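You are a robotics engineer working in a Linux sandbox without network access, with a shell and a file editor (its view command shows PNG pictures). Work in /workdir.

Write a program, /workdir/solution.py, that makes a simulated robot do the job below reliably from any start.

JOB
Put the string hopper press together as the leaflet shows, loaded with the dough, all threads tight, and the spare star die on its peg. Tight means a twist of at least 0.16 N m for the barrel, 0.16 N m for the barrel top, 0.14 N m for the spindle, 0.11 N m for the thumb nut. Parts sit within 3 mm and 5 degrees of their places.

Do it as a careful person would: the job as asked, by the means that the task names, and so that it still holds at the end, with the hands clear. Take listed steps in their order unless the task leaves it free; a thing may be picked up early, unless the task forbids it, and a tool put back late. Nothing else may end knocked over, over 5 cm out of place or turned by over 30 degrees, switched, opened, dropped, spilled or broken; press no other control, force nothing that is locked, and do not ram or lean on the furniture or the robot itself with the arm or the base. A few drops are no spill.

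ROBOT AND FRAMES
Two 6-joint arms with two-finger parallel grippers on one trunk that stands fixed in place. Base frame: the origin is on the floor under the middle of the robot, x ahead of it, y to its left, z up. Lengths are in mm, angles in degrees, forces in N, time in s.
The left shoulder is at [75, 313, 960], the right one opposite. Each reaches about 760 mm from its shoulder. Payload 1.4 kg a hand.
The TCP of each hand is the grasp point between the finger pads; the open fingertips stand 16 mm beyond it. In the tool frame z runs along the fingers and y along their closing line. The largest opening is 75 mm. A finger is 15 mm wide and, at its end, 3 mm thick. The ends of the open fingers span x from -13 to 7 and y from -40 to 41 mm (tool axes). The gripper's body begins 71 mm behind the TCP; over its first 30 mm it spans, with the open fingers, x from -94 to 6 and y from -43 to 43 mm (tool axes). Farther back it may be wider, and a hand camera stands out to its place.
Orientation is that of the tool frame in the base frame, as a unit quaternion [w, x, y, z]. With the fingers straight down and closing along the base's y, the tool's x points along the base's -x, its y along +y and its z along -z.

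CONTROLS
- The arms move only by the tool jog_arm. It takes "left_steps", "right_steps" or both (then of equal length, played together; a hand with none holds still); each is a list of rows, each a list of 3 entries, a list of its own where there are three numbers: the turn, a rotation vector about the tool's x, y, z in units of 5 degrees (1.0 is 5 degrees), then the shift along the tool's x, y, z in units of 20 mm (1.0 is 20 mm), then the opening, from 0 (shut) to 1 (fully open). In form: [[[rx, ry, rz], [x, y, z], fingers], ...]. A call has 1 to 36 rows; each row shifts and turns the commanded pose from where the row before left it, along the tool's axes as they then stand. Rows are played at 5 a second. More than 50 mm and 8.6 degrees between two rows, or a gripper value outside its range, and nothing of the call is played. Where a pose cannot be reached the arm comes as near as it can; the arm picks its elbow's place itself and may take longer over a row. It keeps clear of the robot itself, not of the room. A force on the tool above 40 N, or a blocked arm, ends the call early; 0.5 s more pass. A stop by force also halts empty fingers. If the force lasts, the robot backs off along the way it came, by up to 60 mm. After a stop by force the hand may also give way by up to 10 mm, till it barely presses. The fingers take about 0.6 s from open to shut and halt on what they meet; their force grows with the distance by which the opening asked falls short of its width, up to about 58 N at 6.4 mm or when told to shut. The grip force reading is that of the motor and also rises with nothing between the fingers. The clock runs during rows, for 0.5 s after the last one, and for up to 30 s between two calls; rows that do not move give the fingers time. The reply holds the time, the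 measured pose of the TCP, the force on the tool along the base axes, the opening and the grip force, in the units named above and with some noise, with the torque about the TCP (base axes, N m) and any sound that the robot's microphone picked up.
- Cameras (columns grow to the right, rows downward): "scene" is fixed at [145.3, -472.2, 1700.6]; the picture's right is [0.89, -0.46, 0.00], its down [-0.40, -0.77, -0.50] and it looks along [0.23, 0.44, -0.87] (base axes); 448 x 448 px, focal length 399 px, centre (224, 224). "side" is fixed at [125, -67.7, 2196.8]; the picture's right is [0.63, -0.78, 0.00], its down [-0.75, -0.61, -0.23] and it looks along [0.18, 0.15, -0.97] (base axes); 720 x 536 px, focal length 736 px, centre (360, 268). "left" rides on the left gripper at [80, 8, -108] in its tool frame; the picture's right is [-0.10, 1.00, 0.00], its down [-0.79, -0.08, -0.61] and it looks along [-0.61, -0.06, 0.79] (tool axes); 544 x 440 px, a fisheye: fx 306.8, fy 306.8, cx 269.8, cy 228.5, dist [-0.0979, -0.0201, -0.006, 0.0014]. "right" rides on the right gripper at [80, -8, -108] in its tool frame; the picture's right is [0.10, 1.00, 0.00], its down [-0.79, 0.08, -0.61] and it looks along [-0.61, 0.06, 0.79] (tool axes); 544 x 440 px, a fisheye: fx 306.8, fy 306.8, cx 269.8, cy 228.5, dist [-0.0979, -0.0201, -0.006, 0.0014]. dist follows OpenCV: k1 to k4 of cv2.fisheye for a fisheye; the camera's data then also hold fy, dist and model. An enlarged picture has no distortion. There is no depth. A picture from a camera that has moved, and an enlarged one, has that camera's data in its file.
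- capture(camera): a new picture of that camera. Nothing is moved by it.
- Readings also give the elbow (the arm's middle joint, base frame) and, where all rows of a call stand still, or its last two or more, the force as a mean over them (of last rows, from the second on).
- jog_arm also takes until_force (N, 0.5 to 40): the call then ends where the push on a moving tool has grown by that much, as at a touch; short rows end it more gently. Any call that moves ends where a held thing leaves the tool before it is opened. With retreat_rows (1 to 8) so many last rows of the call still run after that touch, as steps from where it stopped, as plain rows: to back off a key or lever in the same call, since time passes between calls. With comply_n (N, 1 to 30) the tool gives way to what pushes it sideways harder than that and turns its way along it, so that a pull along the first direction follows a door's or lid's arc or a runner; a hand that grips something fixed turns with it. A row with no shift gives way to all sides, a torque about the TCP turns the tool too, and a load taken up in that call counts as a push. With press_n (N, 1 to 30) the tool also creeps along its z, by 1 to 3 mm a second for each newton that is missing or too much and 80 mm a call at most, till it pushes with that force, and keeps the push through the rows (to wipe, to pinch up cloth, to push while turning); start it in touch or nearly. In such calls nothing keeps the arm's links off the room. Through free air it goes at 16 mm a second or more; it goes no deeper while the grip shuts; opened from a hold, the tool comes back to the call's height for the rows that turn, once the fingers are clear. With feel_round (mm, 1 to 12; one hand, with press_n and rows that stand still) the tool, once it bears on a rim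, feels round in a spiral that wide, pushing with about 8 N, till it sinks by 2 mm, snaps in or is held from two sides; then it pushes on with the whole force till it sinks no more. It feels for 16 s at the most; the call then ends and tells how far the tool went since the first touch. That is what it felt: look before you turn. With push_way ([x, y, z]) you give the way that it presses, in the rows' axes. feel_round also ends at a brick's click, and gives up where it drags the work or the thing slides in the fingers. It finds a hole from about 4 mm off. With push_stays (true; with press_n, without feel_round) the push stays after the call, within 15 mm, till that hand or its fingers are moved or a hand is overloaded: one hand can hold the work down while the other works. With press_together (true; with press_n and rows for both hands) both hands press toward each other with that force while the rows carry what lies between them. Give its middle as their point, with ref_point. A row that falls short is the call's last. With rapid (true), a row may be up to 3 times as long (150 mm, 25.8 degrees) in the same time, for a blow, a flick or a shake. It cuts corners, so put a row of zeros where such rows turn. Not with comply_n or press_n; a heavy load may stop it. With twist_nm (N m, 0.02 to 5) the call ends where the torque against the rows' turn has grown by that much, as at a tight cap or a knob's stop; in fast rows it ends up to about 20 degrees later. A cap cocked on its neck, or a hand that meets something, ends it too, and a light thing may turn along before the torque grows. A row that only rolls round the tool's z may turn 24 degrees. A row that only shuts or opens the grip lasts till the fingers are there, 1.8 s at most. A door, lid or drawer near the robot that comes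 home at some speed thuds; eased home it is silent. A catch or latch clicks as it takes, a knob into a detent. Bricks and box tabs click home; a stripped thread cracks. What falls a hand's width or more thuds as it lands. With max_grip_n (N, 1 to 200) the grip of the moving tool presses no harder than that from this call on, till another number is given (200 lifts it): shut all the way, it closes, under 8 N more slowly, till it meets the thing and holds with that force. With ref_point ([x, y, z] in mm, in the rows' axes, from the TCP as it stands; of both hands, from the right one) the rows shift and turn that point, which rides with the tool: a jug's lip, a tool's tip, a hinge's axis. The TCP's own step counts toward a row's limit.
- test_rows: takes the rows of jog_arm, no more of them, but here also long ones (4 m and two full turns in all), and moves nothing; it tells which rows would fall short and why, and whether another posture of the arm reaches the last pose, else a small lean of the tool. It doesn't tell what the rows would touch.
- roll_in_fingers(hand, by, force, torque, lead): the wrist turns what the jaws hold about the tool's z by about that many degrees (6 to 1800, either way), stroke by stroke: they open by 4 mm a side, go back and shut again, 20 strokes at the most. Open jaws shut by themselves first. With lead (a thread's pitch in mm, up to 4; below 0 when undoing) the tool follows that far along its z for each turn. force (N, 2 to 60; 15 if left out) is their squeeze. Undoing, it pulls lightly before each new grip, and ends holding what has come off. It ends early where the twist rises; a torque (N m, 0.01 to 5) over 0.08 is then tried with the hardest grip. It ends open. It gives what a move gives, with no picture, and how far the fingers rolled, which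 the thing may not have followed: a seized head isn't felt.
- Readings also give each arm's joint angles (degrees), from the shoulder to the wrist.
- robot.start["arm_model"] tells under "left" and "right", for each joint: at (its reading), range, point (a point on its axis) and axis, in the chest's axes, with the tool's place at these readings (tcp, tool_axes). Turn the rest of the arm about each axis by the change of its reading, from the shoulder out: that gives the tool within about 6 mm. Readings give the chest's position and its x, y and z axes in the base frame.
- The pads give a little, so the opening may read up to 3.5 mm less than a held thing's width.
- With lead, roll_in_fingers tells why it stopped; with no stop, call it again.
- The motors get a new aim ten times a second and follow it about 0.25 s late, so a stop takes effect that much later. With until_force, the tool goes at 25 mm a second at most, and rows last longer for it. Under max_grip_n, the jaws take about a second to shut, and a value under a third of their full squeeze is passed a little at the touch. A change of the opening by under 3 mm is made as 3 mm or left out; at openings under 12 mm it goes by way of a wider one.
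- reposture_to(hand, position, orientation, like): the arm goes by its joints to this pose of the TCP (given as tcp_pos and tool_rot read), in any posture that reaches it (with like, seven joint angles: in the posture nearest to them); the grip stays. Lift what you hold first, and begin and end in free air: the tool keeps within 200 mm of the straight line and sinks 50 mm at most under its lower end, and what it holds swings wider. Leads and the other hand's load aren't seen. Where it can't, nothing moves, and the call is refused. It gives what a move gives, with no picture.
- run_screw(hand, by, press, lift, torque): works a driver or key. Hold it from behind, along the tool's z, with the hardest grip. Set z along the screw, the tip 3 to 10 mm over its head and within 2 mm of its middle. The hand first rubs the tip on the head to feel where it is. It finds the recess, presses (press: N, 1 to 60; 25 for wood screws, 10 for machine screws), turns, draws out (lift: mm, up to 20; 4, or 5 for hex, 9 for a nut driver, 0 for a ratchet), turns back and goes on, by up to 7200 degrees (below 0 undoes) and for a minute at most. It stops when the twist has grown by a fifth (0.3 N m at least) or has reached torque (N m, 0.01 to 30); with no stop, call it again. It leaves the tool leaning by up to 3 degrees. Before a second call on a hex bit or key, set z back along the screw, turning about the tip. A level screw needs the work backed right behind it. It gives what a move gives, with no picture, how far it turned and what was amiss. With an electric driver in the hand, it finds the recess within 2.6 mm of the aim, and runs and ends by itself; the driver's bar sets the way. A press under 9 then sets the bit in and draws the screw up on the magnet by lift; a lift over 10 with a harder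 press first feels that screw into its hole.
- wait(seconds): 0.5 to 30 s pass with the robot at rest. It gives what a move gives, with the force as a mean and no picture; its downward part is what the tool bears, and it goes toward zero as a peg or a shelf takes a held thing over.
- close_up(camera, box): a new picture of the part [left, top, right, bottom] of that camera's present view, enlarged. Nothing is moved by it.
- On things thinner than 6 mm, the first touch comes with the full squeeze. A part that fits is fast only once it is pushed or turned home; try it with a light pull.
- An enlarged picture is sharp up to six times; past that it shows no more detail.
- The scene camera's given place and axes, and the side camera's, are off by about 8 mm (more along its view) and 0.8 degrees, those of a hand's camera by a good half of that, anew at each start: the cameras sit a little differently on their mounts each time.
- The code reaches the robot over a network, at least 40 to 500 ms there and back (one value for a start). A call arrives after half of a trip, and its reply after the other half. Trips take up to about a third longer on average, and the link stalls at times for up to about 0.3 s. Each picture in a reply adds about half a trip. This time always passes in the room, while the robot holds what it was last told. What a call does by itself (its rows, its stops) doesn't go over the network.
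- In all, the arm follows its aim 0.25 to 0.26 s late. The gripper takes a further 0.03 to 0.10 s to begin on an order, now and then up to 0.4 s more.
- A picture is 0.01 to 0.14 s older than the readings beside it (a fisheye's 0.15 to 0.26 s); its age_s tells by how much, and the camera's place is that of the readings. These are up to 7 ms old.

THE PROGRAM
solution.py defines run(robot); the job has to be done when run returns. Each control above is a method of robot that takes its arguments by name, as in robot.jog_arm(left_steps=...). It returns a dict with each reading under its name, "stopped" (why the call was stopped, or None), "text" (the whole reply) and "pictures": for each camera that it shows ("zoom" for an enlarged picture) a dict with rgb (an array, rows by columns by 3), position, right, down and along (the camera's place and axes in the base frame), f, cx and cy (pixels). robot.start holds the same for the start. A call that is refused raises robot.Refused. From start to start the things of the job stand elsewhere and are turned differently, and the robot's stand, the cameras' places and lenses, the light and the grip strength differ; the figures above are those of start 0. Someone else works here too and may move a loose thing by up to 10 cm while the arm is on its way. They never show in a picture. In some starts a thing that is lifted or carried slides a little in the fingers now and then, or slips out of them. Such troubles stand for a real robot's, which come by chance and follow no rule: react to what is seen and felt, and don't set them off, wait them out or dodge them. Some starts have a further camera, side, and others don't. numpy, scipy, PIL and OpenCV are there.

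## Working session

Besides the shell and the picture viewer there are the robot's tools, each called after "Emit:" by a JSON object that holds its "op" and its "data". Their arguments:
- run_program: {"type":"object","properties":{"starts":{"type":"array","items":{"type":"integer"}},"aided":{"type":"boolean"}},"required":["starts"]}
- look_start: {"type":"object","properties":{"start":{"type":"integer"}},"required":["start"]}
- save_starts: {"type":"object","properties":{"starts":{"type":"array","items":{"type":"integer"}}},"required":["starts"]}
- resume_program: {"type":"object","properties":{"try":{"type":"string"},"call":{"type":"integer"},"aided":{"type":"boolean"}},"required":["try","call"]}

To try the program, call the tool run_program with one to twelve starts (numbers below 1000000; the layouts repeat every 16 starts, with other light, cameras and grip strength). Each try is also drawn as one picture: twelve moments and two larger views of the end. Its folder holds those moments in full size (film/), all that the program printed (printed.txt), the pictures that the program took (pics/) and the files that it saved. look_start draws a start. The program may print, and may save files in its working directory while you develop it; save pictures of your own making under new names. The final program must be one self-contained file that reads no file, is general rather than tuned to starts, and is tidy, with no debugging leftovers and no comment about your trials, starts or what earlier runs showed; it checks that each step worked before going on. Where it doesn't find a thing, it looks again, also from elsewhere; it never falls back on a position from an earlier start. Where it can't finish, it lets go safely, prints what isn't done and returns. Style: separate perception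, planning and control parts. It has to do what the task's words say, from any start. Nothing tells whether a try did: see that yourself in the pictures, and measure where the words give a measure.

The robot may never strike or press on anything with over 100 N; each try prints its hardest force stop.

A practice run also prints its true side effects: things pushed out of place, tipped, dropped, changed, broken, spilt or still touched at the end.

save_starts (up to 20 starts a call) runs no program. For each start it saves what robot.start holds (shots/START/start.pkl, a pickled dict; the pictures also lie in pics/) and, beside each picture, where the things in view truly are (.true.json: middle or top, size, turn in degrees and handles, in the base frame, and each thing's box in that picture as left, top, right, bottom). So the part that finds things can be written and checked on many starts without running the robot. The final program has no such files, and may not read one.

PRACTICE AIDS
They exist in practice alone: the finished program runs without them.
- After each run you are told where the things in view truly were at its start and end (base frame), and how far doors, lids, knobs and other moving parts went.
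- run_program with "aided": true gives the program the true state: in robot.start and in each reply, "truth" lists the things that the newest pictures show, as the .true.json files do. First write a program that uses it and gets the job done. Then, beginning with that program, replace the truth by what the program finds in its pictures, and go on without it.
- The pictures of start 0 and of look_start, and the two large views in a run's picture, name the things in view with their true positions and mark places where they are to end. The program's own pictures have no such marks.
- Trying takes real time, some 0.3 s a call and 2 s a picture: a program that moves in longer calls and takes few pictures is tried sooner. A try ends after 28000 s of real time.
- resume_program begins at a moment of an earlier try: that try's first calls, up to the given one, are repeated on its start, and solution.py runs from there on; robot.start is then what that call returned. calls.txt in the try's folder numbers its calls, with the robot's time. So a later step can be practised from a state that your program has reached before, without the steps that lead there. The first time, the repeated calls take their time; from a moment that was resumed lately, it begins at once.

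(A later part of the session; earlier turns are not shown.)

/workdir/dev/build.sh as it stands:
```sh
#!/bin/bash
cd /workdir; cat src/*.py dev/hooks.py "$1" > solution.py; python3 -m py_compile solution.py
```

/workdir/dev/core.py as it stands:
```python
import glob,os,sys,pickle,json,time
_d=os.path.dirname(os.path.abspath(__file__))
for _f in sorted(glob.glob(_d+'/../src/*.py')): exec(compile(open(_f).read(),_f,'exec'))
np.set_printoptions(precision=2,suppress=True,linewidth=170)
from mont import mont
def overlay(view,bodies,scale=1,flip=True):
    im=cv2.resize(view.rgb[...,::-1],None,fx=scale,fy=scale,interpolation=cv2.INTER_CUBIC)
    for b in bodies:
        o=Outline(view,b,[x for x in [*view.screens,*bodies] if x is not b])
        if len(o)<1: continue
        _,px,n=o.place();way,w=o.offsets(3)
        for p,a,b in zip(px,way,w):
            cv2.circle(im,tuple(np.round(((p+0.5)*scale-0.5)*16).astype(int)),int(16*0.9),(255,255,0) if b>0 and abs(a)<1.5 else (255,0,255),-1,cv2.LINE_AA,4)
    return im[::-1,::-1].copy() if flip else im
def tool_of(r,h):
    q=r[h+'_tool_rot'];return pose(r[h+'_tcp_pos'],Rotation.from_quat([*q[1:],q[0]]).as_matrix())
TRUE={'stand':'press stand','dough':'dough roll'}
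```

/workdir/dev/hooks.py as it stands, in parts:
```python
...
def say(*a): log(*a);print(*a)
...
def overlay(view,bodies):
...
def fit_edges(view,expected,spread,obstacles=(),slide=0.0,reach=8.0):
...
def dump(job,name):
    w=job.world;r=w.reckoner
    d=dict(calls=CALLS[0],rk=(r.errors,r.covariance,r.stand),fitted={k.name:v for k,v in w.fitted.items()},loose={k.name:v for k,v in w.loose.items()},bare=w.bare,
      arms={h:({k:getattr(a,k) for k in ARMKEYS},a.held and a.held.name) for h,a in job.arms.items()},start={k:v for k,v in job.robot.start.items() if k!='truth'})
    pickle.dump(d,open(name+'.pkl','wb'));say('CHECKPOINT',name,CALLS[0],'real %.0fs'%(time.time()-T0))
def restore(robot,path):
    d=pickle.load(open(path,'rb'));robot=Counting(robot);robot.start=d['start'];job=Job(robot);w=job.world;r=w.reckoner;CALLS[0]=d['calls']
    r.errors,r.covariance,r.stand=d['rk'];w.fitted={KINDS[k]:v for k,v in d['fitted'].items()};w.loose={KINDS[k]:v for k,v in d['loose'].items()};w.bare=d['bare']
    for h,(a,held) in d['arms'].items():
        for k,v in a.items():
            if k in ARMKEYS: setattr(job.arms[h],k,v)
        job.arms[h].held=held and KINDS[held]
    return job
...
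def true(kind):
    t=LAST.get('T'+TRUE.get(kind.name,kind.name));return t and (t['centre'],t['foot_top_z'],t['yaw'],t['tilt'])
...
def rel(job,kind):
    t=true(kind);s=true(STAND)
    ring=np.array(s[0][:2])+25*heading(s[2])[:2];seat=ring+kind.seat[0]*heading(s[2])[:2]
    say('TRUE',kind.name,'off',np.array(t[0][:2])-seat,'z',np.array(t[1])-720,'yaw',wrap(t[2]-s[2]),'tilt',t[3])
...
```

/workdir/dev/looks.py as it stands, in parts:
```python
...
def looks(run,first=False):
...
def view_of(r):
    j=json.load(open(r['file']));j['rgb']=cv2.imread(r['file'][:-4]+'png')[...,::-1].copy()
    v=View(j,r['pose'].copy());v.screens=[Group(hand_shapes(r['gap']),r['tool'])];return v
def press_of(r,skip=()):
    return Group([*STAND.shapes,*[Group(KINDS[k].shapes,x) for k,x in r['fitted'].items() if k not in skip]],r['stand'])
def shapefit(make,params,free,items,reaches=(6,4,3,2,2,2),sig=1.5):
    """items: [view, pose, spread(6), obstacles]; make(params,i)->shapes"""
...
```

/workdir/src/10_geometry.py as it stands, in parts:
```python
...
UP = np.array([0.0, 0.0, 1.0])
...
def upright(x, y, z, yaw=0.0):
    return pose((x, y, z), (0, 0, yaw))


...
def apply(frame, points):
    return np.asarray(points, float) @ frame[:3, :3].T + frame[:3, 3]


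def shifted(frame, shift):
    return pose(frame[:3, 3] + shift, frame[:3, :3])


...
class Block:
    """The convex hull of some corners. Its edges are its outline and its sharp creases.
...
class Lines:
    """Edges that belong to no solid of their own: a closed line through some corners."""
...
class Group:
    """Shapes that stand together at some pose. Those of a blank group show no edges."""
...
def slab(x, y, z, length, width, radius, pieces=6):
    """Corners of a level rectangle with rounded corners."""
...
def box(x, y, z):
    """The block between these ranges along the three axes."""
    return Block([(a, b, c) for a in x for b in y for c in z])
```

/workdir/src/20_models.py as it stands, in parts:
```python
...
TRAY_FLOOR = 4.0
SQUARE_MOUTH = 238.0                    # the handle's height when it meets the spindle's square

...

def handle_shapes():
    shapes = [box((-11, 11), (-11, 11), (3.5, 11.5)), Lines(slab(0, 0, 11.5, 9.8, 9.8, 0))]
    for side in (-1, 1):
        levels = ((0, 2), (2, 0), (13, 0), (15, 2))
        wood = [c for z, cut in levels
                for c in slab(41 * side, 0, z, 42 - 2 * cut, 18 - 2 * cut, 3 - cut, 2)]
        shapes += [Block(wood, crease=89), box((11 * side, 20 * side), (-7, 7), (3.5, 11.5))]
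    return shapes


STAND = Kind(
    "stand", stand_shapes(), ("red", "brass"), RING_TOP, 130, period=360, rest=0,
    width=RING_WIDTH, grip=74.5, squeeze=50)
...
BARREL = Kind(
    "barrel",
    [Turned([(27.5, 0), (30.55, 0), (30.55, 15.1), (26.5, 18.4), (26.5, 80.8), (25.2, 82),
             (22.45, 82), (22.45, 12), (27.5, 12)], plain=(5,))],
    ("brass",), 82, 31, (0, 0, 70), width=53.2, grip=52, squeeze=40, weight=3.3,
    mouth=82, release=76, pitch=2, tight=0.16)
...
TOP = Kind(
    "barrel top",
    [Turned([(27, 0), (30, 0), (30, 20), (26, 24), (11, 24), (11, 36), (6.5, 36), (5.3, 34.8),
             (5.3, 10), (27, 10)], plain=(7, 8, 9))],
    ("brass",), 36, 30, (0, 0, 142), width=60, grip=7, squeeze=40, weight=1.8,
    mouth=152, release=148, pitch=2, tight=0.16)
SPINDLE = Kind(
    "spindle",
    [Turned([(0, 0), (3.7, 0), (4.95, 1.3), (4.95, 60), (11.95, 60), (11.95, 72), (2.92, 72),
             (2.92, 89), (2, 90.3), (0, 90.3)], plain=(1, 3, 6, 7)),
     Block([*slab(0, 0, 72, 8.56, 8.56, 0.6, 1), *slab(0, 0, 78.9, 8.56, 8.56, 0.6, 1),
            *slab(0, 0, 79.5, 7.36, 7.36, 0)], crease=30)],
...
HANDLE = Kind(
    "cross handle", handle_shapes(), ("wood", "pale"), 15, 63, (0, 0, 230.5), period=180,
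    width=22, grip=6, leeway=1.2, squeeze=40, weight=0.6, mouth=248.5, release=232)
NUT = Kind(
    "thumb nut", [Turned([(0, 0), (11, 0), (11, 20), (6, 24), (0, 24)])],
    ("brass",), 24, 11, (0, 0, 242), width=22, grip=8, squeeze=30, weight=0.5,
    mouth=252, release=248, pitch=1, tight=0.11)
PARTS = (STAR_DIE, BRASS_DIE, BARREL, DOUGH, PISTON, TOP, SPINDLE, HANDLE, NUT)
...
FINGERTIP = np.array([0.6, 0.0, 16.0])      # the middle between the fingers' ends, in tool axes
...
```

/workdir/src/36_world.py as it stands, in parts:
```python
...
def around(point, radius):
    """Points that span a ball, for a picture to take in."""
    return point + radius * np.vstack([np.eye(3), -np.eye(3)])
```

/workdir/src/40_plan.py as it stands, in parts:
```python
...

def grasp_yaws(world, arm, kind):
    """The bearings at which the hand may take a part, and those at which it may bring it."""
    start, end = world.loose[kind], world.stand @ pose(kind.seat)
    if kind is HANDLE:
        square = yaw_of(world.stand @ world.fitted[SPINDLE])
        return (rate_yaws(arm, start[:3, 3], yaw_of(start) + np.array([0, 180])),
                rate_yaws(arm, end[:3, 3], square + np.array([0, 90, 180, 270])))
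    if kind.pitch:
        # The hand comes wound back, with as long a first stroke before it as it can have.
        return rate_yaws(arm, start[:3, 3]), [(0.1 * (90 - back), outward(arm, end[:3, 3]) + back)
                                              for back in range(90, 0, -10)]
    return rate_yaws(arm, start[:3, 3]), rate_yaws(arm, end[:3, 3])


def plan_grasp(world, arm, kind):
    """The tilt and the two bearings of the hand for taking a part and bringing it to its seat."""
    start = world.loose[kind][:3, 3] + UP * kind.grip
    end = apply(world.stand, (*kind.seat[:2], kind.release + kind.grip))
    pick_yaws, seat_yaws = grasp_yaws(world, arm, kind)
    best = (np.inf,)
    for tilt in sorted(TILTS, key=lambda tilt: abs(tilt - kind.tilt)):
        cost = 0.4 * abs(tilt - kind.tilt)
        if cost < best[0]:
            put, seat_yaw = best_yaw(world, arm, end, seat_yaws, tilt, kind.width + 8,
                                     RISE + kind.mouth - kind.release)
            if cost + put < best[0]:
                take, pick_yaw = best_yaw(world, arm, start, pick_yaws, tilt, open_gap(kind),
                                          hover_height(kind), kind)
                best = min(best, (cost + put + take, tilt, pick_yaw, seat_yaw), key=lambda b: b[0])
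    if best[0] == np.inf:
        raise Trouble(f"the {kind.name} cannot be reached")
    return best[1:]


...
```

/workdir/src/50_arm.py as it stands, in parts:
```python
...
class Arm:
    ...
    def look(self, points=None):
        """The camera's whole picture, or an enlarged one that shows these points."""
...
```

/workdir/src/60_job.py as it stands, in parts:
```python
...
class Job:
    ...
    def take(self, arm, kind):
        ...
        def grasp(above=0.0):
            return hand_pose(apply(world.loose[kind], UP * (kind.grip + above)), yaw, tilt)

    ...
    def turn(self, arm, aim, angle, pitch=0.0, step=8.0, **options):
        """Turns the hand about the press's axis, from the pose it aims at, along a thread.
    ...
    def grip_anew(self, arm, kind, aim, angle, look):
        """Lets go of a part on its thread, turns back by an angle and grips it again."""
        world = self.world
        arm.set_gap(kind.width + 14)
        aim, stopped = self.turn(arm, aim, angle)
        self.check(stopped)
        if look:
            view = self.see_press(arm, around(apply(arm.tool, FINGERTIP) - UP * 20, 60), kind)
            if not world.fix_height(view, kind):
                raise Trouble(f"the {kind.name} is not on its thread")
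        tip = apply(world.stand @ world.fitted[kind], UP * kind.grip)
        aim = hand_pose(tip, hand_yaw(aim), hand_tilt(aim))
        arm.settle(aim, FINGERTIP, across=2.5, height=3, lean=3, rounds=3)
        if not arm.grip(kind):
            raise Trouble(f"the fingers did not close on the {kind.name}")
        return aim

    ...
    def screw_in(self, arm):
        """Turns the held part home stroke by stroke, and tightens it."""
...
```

View /tmp/m.jpg

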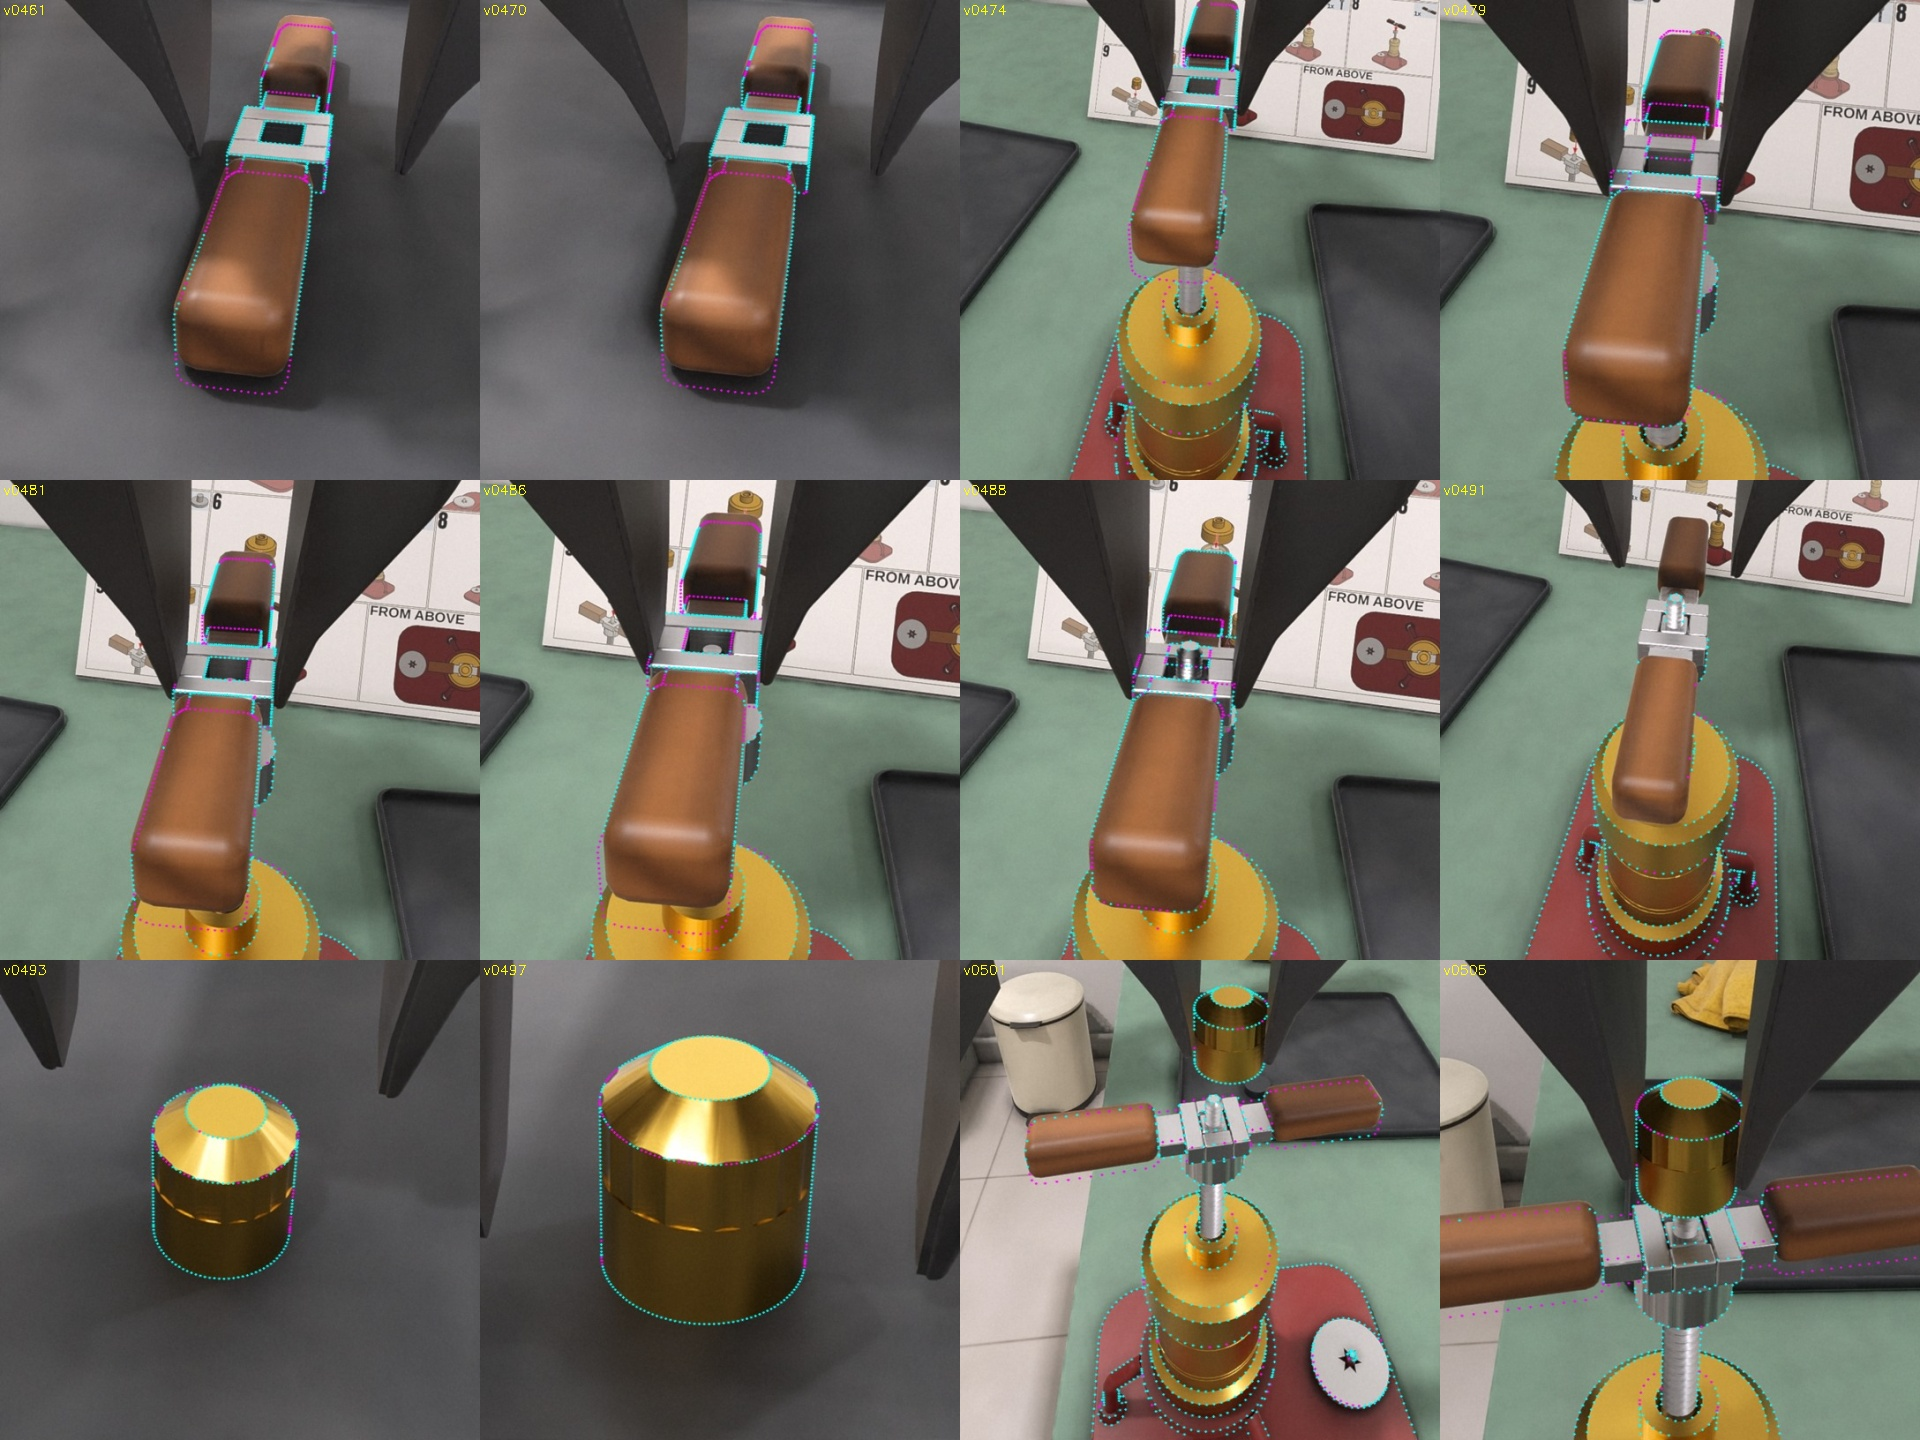

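```bash
cd /workdir && cat > dev/s8.py <<'E'
from looks import *
R=looks('034_start0')
def mk(P,i):
    shapes = [box((-P['hx'], P['hx']), (-P['hy'], P['hy']), (0, P['hz'])), Lines(slab(0, 0, P['hz'], 2*P['q'], 2*P['q'], 0))]
    r=P['r']
    for side in (-1, 1):
        levels=[(P['z0']+r*(1-np.sin(a)),r*(1-np.cos(a))) for a in np.radians([90,60,30,0])]+[(P['z1']-r*(1-np.sin(a)),r*(1-np.cos(a))) for a in np.radians([0,30,60,90])]
        wood = [c for z, cut in levels for c in slab((P['x0']+P['x1'])/2 * side, 0, z, P['x1']-P['x0'] - 2 * cut, 2*P['w'] - 2 * cut, r - cut+1e-3, 3)]
        shapes += [Block(wood, crease=89), box((P['hx'] * side, P['x0'] * side), (-P['ny'], P['ny']), (P['n0'], P['n1']))]
    return shapes
items=[]
for n in (501,505,507,491):
    r=R[n];v=view_of(r);p=upright(*r['stand'][:2,3],r['stand'][2,3]+234,6)
    ob=[press_of(r,['cross handle'])]+([Group(NUT.shapes,r['tool']@r['hold'])] if r['held'] else [])
    items.append([v,p,(1,1,.3,.5,.5,3),ob])
P=dict(hx=11,hy=11,hz=8,q=4.9,r=2.5,z0=1,z1=15,x0=20,x1=62,w=9,ny=7,n0=1,n1=8)
for n in (470,474,479):
    r=R[n];v=view_of(r);p=shifted(r['tool']@r['hold'] if r['held'] else r['loose']['cross handle'],UP*3.5)
    p=fit_edges(v,Group(mk(P,0),p),(2,2,2,1,1,1),slide=3,reach=14).pose
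    items.append([v,p,(2,2,2,1,1,1),[]])
shapefit(mk,P,list(P),items,reaches=(10,8,6,4,3,2,2))
print([it[1][:3,3]-R[501]['stand'][:3,3] for it in items[:4]])
ims=[overlay(v,[Group(mk(P,i),p)]) for i,(v,p,_,ob) in enumerate(items)]
cv2.imwrite('/tmp/m.jpg',np.vstack([np.hstack(ims[:3]),np.hstack([ims[3],ims[4],ims[6]])]))
E
cd dev && python3 s8.py
```

```text
hx=11.04(0.04) hy=10.75(0.04) hz=7.51(0.10) q=4.95(0.04) r=3.87(0.10) z0=-0.09(0.11) z1=15.01(0.10) x0=19.92(0.05) x1=61.93(0.13) w=8.88(0.03) ny=7.07(0.04) n0=1.27(0.14) n1=6.61(0.10) 
  support [0.92 0.79 0.8  0.94 0.91 0.95 0.9 ]
[array([  0.01,  -0.27, 233.87]), array([  0.06,  -0.29, 233.94]), array([  0.04,  -0.63, 234.01]), array([ -0.32,  -0.32, 233.75])]
```

View /tmp/m.jpg

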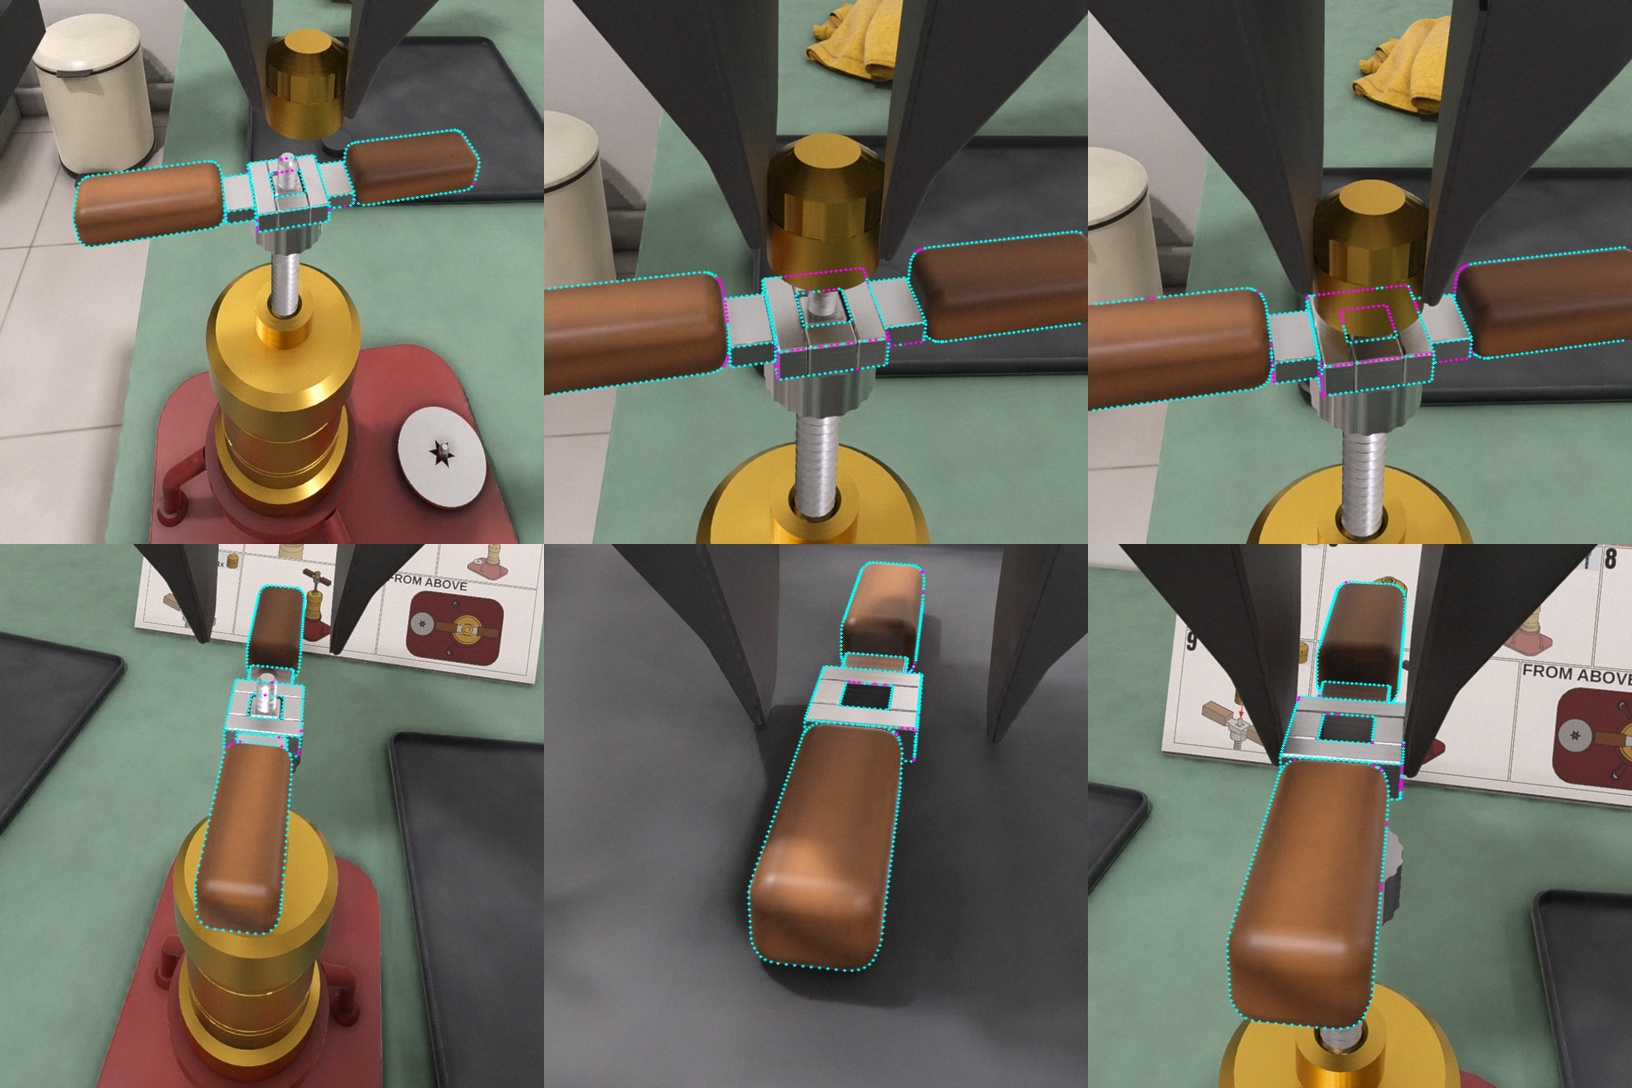

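```bash
cd /workdir && python3 - <<'E'
p='src/20_models.py';s=open(p).read()
a=s.index('def handle_shapes');b=s.index('STAND = Kind')
s=s[:a]+'''def handle_shapes():
    shapes = [box((-11, 11), (-10.8, 10.8), (0, 7.7)), Lines(slab(0, 0, 7.7, 9.9, 9.9, 0))]
    rounding = [(3.9 * (1 - np.sin(a)), 3.9 * (1 - np.cos(a))) for a in np.radians((0, 30, 60, 90))]
    for side in (-1, 1):
        wood = [c for rise, cut in rounding for z in (rise, 15 - rise)
                for c in slab(41 * side, 0, z, 42 - 2 * cut, 17.8 - 2 * cut, 3.9 - cut, 3)]
        shapes += [Block(wood, crease=89), box((11 * side, 20 * side), (-7, 7), (1.2, 6.7))]
    return shapes


'''+s[b:]
s=s.replace("(0, 0, 230.5), period=180","(0, 0, 234), period=180").replace("width=22, grip=6, leeway=1.2, squeeze=40, weight=0.6, mouth=248.5, release=232","width=21.6, grip=2, leeway=1.2, squeeze=40, weight=0.6, mouth=252.3, release=235.5")
s=s.replace("SQUARE_MOUTH = 238.0","SQUARE_MOUTH = 241.5")
s=s.replace("width=22, grip=8, squeeze=30","width=22, grip=13, leeway=1.5, squeeze=35").replace("mouth=252, release=248, pitch=1,","mouth=252.3, release=248, pitch=1.5,")
open(p,'w').write(s)
p='src/40_plan.py';s=open(p).read()
s=s.replace('''def grasp_yaws(''','''def grip_height(kind, tilt):
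    """How high on a part the fingertips go; their low corners must keep off the tray."""
    return max(kind.grip, TRAY_FLOOR - kind.rest + 1 + 6 * np.sin(np.radians(tilt)))


def grasp_yaws(''')
s=s.replace('''    start = world.loose[kind][:3, 3] + UP * kind.grip
    end = apply(world.stand, (*kind.seat[:2], kind.release + kind.grip))
    pick_yaws''','''    pick_yaws''')
s=s.replace('''        cost = 0.4 * abs(tilt - kind.tilt)
''','''        start = apply(world.loose[kind], UP * grip_height(kind, tilt))
        end = apply(world.stand, (*kind.seat[:2], kind.release + grip_height(kind, tilt)))
        cost = 0.4 * abs(tilt - kind.tilt)
''')
open(p,'w').write(s)
p='src/60_job.py';s=open(p).read()
s=s.replace("UP * (kind.grip + above)), yaw, tilt)","UP * (grip_height(kind, tilt) + above)), yaw, tilt)")
s=s.replace('''        aim, stopped = self.turn(arm, aim, angle)
''','''        aim, stopped = self.turn(arm, shifted(aim, UP * 4 * (kind is NUT)), angle)
''').replace("across=2.5, height=3, lean=3, rounds=3)","across=2.5, height=kind.leeway + 1, lean=3, rounds=4)")
open(p,'w').write(s)
E
cat > dev/x9.py <<'E'
@guarded
def run(robot):
    job=restore(robot,'/workdir/runs/034_start0/n_in.pkl');w=job.world;w.fitted[HANDLE][2,3]=234
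    k=NUT;a=job.arms['right']
    job.screw_in(a);rel(job,k);dump(job,'n_tight')
    aim=a.tool
    for i in range(25):
        aim,st=job.turn(a,aim,-2,k.pitch);r=LAST['jog_arm']
        if i%3==2:
            a.look(around(apply(a.tool,FINGERTIP),80));say(i,a.twist,*[true(x)[2] for x in (NUT,HANDLE,SPINDLE,TOP,BARREL,STAND)],true(NUT)[1])
E
dev/build.sh dev/x9.py
```

```text
(no output)
```

Emit:
{"op": "resume_program", "data": {"try": "034_start0", "call": 507, "aided": true}}

```text
start 0: the program ran to its end; ended at 1434 s after 210 calls; force stops 0; side effects: press nut is still touched; picture: runs/035_start0/film.png
truly, at the start (base frame, mm): press stand middle [520.0, 114.0, 761.0], turned 172.0 degrees; brass die middle [444.0, 320.0, 735.0], turned -93.0 degrees; star die middle [449.0, 424.0, 735.0], turned -93.0 degrees; dough roll middle [569.0, 418.0, 751.0], turned -93.0 degrees; piston middle [403.0, -112.0, 736.0], turned -83.0 degrees; cross handle middle [483.0, -152.0, 731.0], turned -83.0 degrees; barrel middle [556.0, -93.0, 765.0], turned -83.0 degrees; barrel top middle [590.0, 335.0, 742.0], turned -64.0 degrees; spindle middle [569.0, -197.0, 769.0], turned -83.0 degrees; thumb nut middle [416.0, -216.0, 736.0], turned -83.0 degrees; yellow t-shirt middle [532.0, 700.0, 742.0], its own corners (two of the hem, then the upper outer ends) [[481.0, 676.0, 723.0], [536.0, 706.0, 722.0], [565.0, 638.0, 721.0], [488.0, 815.0, 721.0]], the middle of its top edge [578.0, 735.0, 722.0], 22% lying open; parts tray middle [512.0, 376.0, 727.0], turned -93.0 degrees; parts tray middle [484.0, -162.0, 733.0], turned -83.0 degrees
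truly, at the end (base frame, mm): press stand middle [396.0, 54.0, 761.0], turned -178.0 degrees; star die middle [460.0, 56.0, 741.0], turned -136.0 degrees; cross handle middle [371.0, 53.0, 961.0], turned -180.0 degrees; barrel middle [372.0, 53.0, 831.0], turned -24.0 degrees; barrel top middle [372.0, 53.0, 880.0], turned -35.0 degrees; spindle middle [372.0, 53.0, 927.0], turned -4.0 degrees; thumb nut middle [371.0, 53.0, 974.0], turned -37.0 degrees; parts tray middle [512.0, 376.0, 727.0], turned -93.0 degrees; parts tray middle [484.0, -162.0, 733.0], turned -83.0 degrees; yellow t-shirt middle [532.0, 700.0, 742.0], its own corners (two of the hem, then the upper outer ends) [[481.0, 676.0, 723.0], [536.0, 706.0, 722.0], [565.0, 638.0, 721.0], [488.0, 815.0, 721.0]], the middle of its top edge [578.0, 735.0, 722.0], 22% lying open
TRUE thumb nut off [ 0.98 -0.13] z [242. 266.] yaw 155.0 tilt 0
CHECKPOINT n_tight 684 real 715s
2 0.33 -26.0 -172.0 4.0 -28.0 -22.0 -178.0 [962.0, 986.0]
5 0.34 -30.0 -176.0 0.0 -31.0 -23.0 -178.0 [962.0, 986.0]
8 0.37 -35.0 -180.0 -4.0 -35.0 -24.0 -178.0 [962.0, 986.0]
11 0.28 -36.0 -180.0 -4.0 -35.0 -24.0 -178.0 [962.0, 986.0]
14 0.23 -36.0 -180.0 -4.0 -35.0 -24.0 -178.0 [962.0, 986.0]
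17 0.14 -36.0 -180.0 -4.0 -35.0 -24.0 -178.0 [962.0, 986.0]
20 0.17 -36.0 -180.0 -4.0 -35.0 -24.0 -178.0 [962.0, 986.0]
23 0.33 -36.0 -180.0 -4.0 -35.0 -24.0 -178.0 [962.0, 986.0]
```

```bash
cd /workdir && grep "WATCH\|TEXT" runs/035_start0/dev.log | cut -c1-75 | awk 'NR<5||NR>26'; sed -n '/^\[66[0-9]\]/,$p' runs/035_start0/dev.log | cut -c1-170 | grep -v "fit "
```

```text
[514] WATCH grip_anew thumb nut est z 247.2 true (247.0, -98.0, 0) stand ([
[519] WATCH grip_anew thumb nut est z 246.8 true (247.0, 169.0, 0) stand ([
[523] WATCH grip_anew thumb nut est z 246.5 true (247.0, 79.0, 0) stand ([3
[525] TEXT jog_arm None ["right hand out of reach, approached as far as the
[684] WATCH tighten thumb nut est z 241.6 true (242.0, -23.0, 0) stand ([39
[660] r settle<grip_anew t1360 tip [363.6  56.9 973.7] lag [-0.04  3.83 -7.08  6.14  1.38  0.3 ] gap 36.2 0.5 f [4.4 5.2 4.2] m [-0.09, 0.09, -0.03]
[661] r settle<grip_anew t1362 tip [362.1  53.5 972.8] lag [ -0.26   5.89 -10.36   8.23   1.22   1.21] gap 36.2 0.1 f [-6.5 -4.8 -3.4] m [0.05, 0.01, 0.04]
[662] r settle<grip_anew t1362 tip [362.6  54.4 972.8] lag [ -0.02   6.3  -10.99   8.75   1.34   1.3 ] gap 36.2 0.0 f [-6.3 -4.7 -3.8] m [0.05, -0.01, 0.04]
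[663] r settle<grip_anew t1364 tip [362.6  54.1 972.7] lag [-0.02  5.68 -9.84  7.83  1.39  1.04] gap 36.2 0.0 f [-3.4 -3.1 -2.2] m [0.01, 0.02, 0.02]
[664] r set_gap<grip t1366 tip [364.4  53.3 972.5] lag [  0.03   5.83 -10.12   8.22   0.94   0.96] gap 21.1 32.6 f [-0.6 -0.3  1.2] m [-0.09, 0.04, 0.06]
[664] WATCH grip_anew thumb nut est z 241.9 true (242.0, 135.0, 0) stand ([396.0, 54.0, 761.0], [720.0, 802.0], -178.0, 0)
[665] r swing<turn t1371 tip [365.9  52.  971.4] lag [  0.13   6.51 -10.11   8.57   0.57   1.91] gap 21.1 32.9 f [-6.  -7.2 -0.1] m [-0.2, -0.04, 0.08]
[666] r set_gap<grip_anew t1373 tip [365.4  52.2 972.2] lag [  0.03   6.59 -10.08   8.53   0.48   1.95] gap 36.2 0.1 f [-0.1  0.2 -0. ] m [-0.01, -0.03, -0.02]
[667] r swing<turn t1377 tip [363.2  55.  974.2] lag [ -0.08   6.52 -12.06   9.04   0.42   0.6 ] gap 36.2 0.0 f [-8.  -6.8 -4.9] m [-0.02, -0.09, -0.02]
[668] r settle<grip_anew t1378 tip [363.8  55.9 972.6] lag [-0.11  5.12 -9.1   7.49  0.83  0.85] gap 36.2 0.2 f [-2.1 -0.4  1.8] m [-0.01, 0.05, 0.05]
[669] r settle<grip_anew t1379 tip [364.2  55.6 972.7] lag [-0.32  5.36 -9.4   7.8   0.99  1.04] gap 36.2 0.1 f [2.6 3.2 3.5] m [-0.07, 0.08, 0.02]
[670] r settle<grip_anew t1380 tip [364.   55.9 972.8] lag [ 0.01  5.48 -9.47  7.93  1.24  1.02] gap 36.2 0.0 f [4.7 5.4 4.3] m [-0.05, 0.06, 0.03]
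[671] r settle<grip_anew t1381 tip [364.   55.7 972.6] lag [-0.03  5.68 -9.77  8.18  1.27  1.15] gap 36.2 0.0 f [-2.6 -2.2  0. ] m [-0.03, -0.01, 0.04]
[672] r set_gap<grip t1383 tip [364.2  55.5 971. ] lag [ 0.    5.47 -9.77  8.18  1.22  0.97] gap 20.9 33.2 f [-0.2 -0.1  1.2] m [-0.05, 0.02, 0.06]
[672] WATCH grip_anew thumb nut est z 241.4 true (242.0, 35.0, 0) stand ([396.0, 54.0, 761.0], [720.0, 802.0], -178.0, 0)
[673] TEXT jog_arm stopped in row 8 (right hand): the torque grew by the amount asked; the commanded pose is now the measured one ['stopped in row 8 (right hand): the tor
[673] r swing<turn t1386 tip [367.1  54.3 970.8] lag [  1.79  11.55 -19.18  20.06  14.22  46.09] gap 20.7 32.2 f [1.5 2.5 1.3] m [-0.1, 0.02, -0.15]
[674] r set_gap<grip_anew t1387 tip [367.2  54.3 970.8] lag [-0.03 -0.08  0.14 -0.11 -0.11 -0.01] gap 35.6 0.1 f [0.6 0.7 0.5] m [-0.04, -0.02, -0.08]
[675] r swing<turn t1389 tip [361.7  53.3 979.1] lag [-0.24  0.28 -0.02 -0.27 -0.06  0.22] gap 35.6 0.1 f [-4.6 -4.  -2.6] m [0.0, -0.11, -0.03]
[677] r settle<grip_anew t1390 tip [363.5  53.6 975.9] lag [-0.06  0.65 -0.01 -0.28  0.55 -0.01] gap 35.6 0.1 f [-7.5 -7.5 -3.9] m [0.06, 0.01, -0.05]
[678] r set_gap<grip t1392 tip [364.2  52.9 975.1] lag [-0.03  0.66 -0.19 -0.19  0.35  0.06] gap 20.5 34.2 f [-3.1 -3.4 -0.3] m [0.01, 0.04, 0.01]
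[678] WATCH grip_anew thumb nut est z 241.6 true (242.0, -22.0, 0) stand ([396.0, 54.0, 761.0], [720.0, 802.0], -178.0, 0)
[679] r swing<turn t1394 tip [363.9  52.7 975.1] lag [-0.15  0.12  1.36 -0.37  0.32  1.36] gap 20.5 32.4 f [5.9 6.7 7.4] m [-0.08, 0.16, 0.11]
[680] r swing<turn t1395 tip [363.8  52.6 975.2] lag [-0.05  0.65  0.43  0.33  0.54  1.27] gap 20.3 32.9 f [4.  4.  5.3] m [-0.08, 0.09, 0.14]
[681] r swing<turn t1396 tip [363.8  52.6 975.3] lag [0.01 0.74 0.32 0.46 0.76 1.48] gap 20.3 32.3 f [4.6 4.2 6.1] m [-0.03, 0.05, 0.17]
[682] r swing<turn t1398 tip [363.8  52.5 975.3] lag [0.07 0.66 0.48 0.32 0.92 1.68] gap 20.3 31.7 f [4.2 4.6 6. ] m [-0.05, 0.04, 0.24]
[683] r swing<turn t1399 tip [363.1  52.9 975.4] lag [-0.03  0.59  0.64  0.18  1.05  1.85] gap 20.3 31.7 f [-1.3 -2.9  1.3] m [0.03, 0.02, 0.27]
[684] r swing<turn t1400 tip [364.   52.2 975.3] lag [-0.02  0.74  0.37  0.39 -0.01 -0.1 ] gap 20.3 31.9 f [-2.5 -1.8  0.7] m [-0.03, -0.05, -0.12]
[684] WATCH tighten thumb nut est z 241.6 true (242.0, -23.0, 0) stand ([396.0, 54.0, 761.0], [720.0, 802.0], -178.0, 0)
[684] TRUE thumb nut off [ 0.98 -0.13] z [242. 266.] yaw 155.0 tilt 0
[684] CHECKPOINT n_tight 684 real 715s
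[685] r swing<turn t1401 tip [363.3  52.6 975.5] lag [-0.04  0.29  0.68  0.06  0.78  1.79] gap 20.3 31.8 f [-3.1 -4.  -0.3] m [0.03, -0.01, 0.19]
[686] r swing<turn t1403 tip [363.3  52.6 975.5] lag [0.11 0.37 0.55 0.16 1.21 2.24] gap 20.3 31.8 f [-2.9 -4.  -0.1] m [-0.02, -0.08, 0.27]
[687] r swing<turn t1404 tip [363.2  52.9 975.5] lag [-0.02  0.44  0.44  0.29  0.99  2.23] gap 20.3 32.3 f [-0.7 -2.2  1.1] m [0.03, -0.02, 0.33]
[688] 2 0.33 -26.0 -172.0 4.0 -28.0 -22.0 -178.0 [962.0, 986.0]
[689] r swing<turn t1405 tip [363.2  52.7 975.3] lag [0.05 0.61 0.11 0.54 1.09 2.38] gap 20.3 32.4 f [-1.2 -3.3  1. ] m [0.05, -0.01, 0.33]
[690] r swing<turn t1407 tip [363.1  52.7 975.3] lag [-0.03  0.59  0.16  0.5   0.97  2.56] gap 20.3 32.7 f [-5.1 -7.6  0.2] m [0.09, -0.03, 0.35]
[691] r swing<turn t1408 tip [363.2  52.7 975.3] lag [0.   0.48 0.39 0.33 0.96 2.45] gap 20.3 32.5 f [-2.4 -3.7  1. ] m [0.08, -0.02, 0.34]
[692] 5 0.34 -30.0 -176.0 0.0 -31.0 -23.0 -178.0 [962.0, 986.0]
[693] r swing<turn t1409 tip [363.2  52.5 975.3] lag [0.06 0.48 0.4  0.32 1.12 2.61] gap 20.3 32.7 f [-4.4 -6.3 -0.2] m [0.08, -0.05, 0.34]
[694] r swing<turn t1411 tip [362.9  53.3 975.5] lag [-0.02  0.66  0.13  0.63  1.08  2.48] gap 20.3 32.7 f [-1.4 -2.9  0.4] m [0.03, -0.05, 0.34]
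[695] r swing<turn t1412 tip [363.3  53.  975.6] lag [0.06 0.57 0.32 0.5  1.14 2.67] gap 20.5 33.0 f [-5.1 -7.4  0.1] m [0.1, -0.01, 0.37]
[696] 8 0.37 -35.0 -180.0 -4.0 -35.0 -24.0 -178.0 [962.0, 986.0]
[697] r swing<turn t1414 tip [363.4  53.4 975.5] lag [-0.05  0.63  0.19  0.67  0.85  2.35] gap 20.5 33.1 f [-4.5 -6.3  0. ] m [0.07, -0.06, 0.32]
[698] r swing<turn t1415 tip [363.7  53.4 975.6] lag [-0.    0.51  0.46  0.5   0.89  2.44] gap 20.5 34.0 f [-5.8 -7.8  0. ] m [0.03, -0.07, 0.31]
[699] r swing<turn t1416 tip [363.7  52.6 975.5] lag [0.13 0.61 0.31 0.5  1.09 2.48] gap 20.7 34.1 f [-4.6 -6.4 -0.2] m [0.04, -0.04, 0.28]
[700] 11 0.28 -36.0 -180.0 -4.0 -35.0 -24.0 -178.0 [962.0, 986.0]
[701] r swing<turn t1418 tip [363.3  52.6 975.6] lag [0.1  0.42 0.72 0.1  1.01 2.17] gap 20.9 34.5 f [-1.9 -3.1  2.1] m [-0.03, 0.02, 0.29]
[702] r swing<turn t1419 tip [362.8  52.8 975.8] lag [ 0.05  0.4   0.81 -0.02  0.96  1.84] gap 20.9 34.5 f [-2.6 -4.2  0.9] m [0.01, 0.0, 0.24]
[703] r swing<turn t1420 tip [363.1  52.9 975.8] lag [0.16 0.56 0.56 0.23 1.22 2.14] gap 20.9 35.1 f [-1.6 -2.6  0.4] m [0.05, -0.03, 0.23]
[704] 14 0.23 -36.0 -180.0 -4.0 -35.0 -24.0 -178.0 [962.0, 986.0]
[705] r swing<turn t1422 tip [363.3  52.9 975.7] lag [0.19 0.53 0.63 0.19 1.18 1.81] gap 20.9 34.0 f [3.7 3.6 5.4] m [-0.01, -0.07, 0.2]
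[706] r swing<turn t1423 tip [362.6  53.  975.6] lag [ 0.19  0.37  0.93 -0.16  1.28  1.42] gap 20.7 34.1 f [-6.2 -8.6  0. ] m [0.08, -0.04, 0.12]
[707] r swing<turn t1424 tip [363.2  52.9 975.7] lag [0.08 0.49 0.75 0.02 0.86 1.41] gap 20.5 33.0 f [ 0.2 -0.6  2.3] m [-0.05, 0.01, 0.14]
[708] 17 0.14 -36.0 -180.0 -4.0 -35.0 -24.0 -178.0 [962.0, 986.0]
[709] r swing<turn t1426 tip [363.   52.9 975.6] lag [0.16 0.56 0.66 0.04 0.99 1.09] gap 20.3 32.9 f [-6.2 -8.6  0.1] m [0.07, -0.04, 0.09]
[710] r swing<turn t1427 tip [363.4  52.8 975.6] lag [0.2  0.8  0.26 0.41 1.06 1.51] gap 20.3 32.1 f [-5.7 -8.1  0.2] m [0.07, -0.02, 0.18]
[711] r swing<turn t1428 tip [363.2  53.1 975.6] lag [ 0.17  1.09 -0.23  0.82  1.06  1.64] gap 20.3 31.8 f [-4.1 -6.3 -0. ] m [0.02, -0.05, 0.17]
[712] 20 0.17 -36.0 -180.0 -4.0 -35.0 -24.0 -178.0 [962.0, 986.0]
[713] r swing<turn t1430 tip [363.3  53.  975.6] lag [ 0.2   0.99 -0.01  0.7   1.21  2.14] gap 20.3 31.8 f [-5.6 -8.   0.3] m [0.02, -0.03, 0.23]
[714] r swing<turn t1431 tip [363.3  53.1 975.7] lag [ 0.2   1.02 -0.03  0.76  1.22  2.4 ] gap 20.3 32.2 f [-5.7 -8.5  0. ] m [0.01, -0.04, 0.34]
[715] r swing<turn t1432 tip [363.5  53.1 975.6] lag [ 0.14  1.02 -0.04  0.81  1.06  2.64] gap 20.3 32.8 f [-5.8 -8.8 -0.1] m [0.08, -0.06, 0.33]
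[716] 23 0.33 -36.0 -180.0 -4.0 -35.0 -24.0 -178.0 [962.0, 986.0]
[717] r swing<turn t1434 tip [363.6  53.  975.6] lag [0.13 0.66 0.64 0.31 0.97 2.76] gap 20.5 33.0 f [-5.8 -9.  -0.2] m [0.09, -0.02, 0.37]
```

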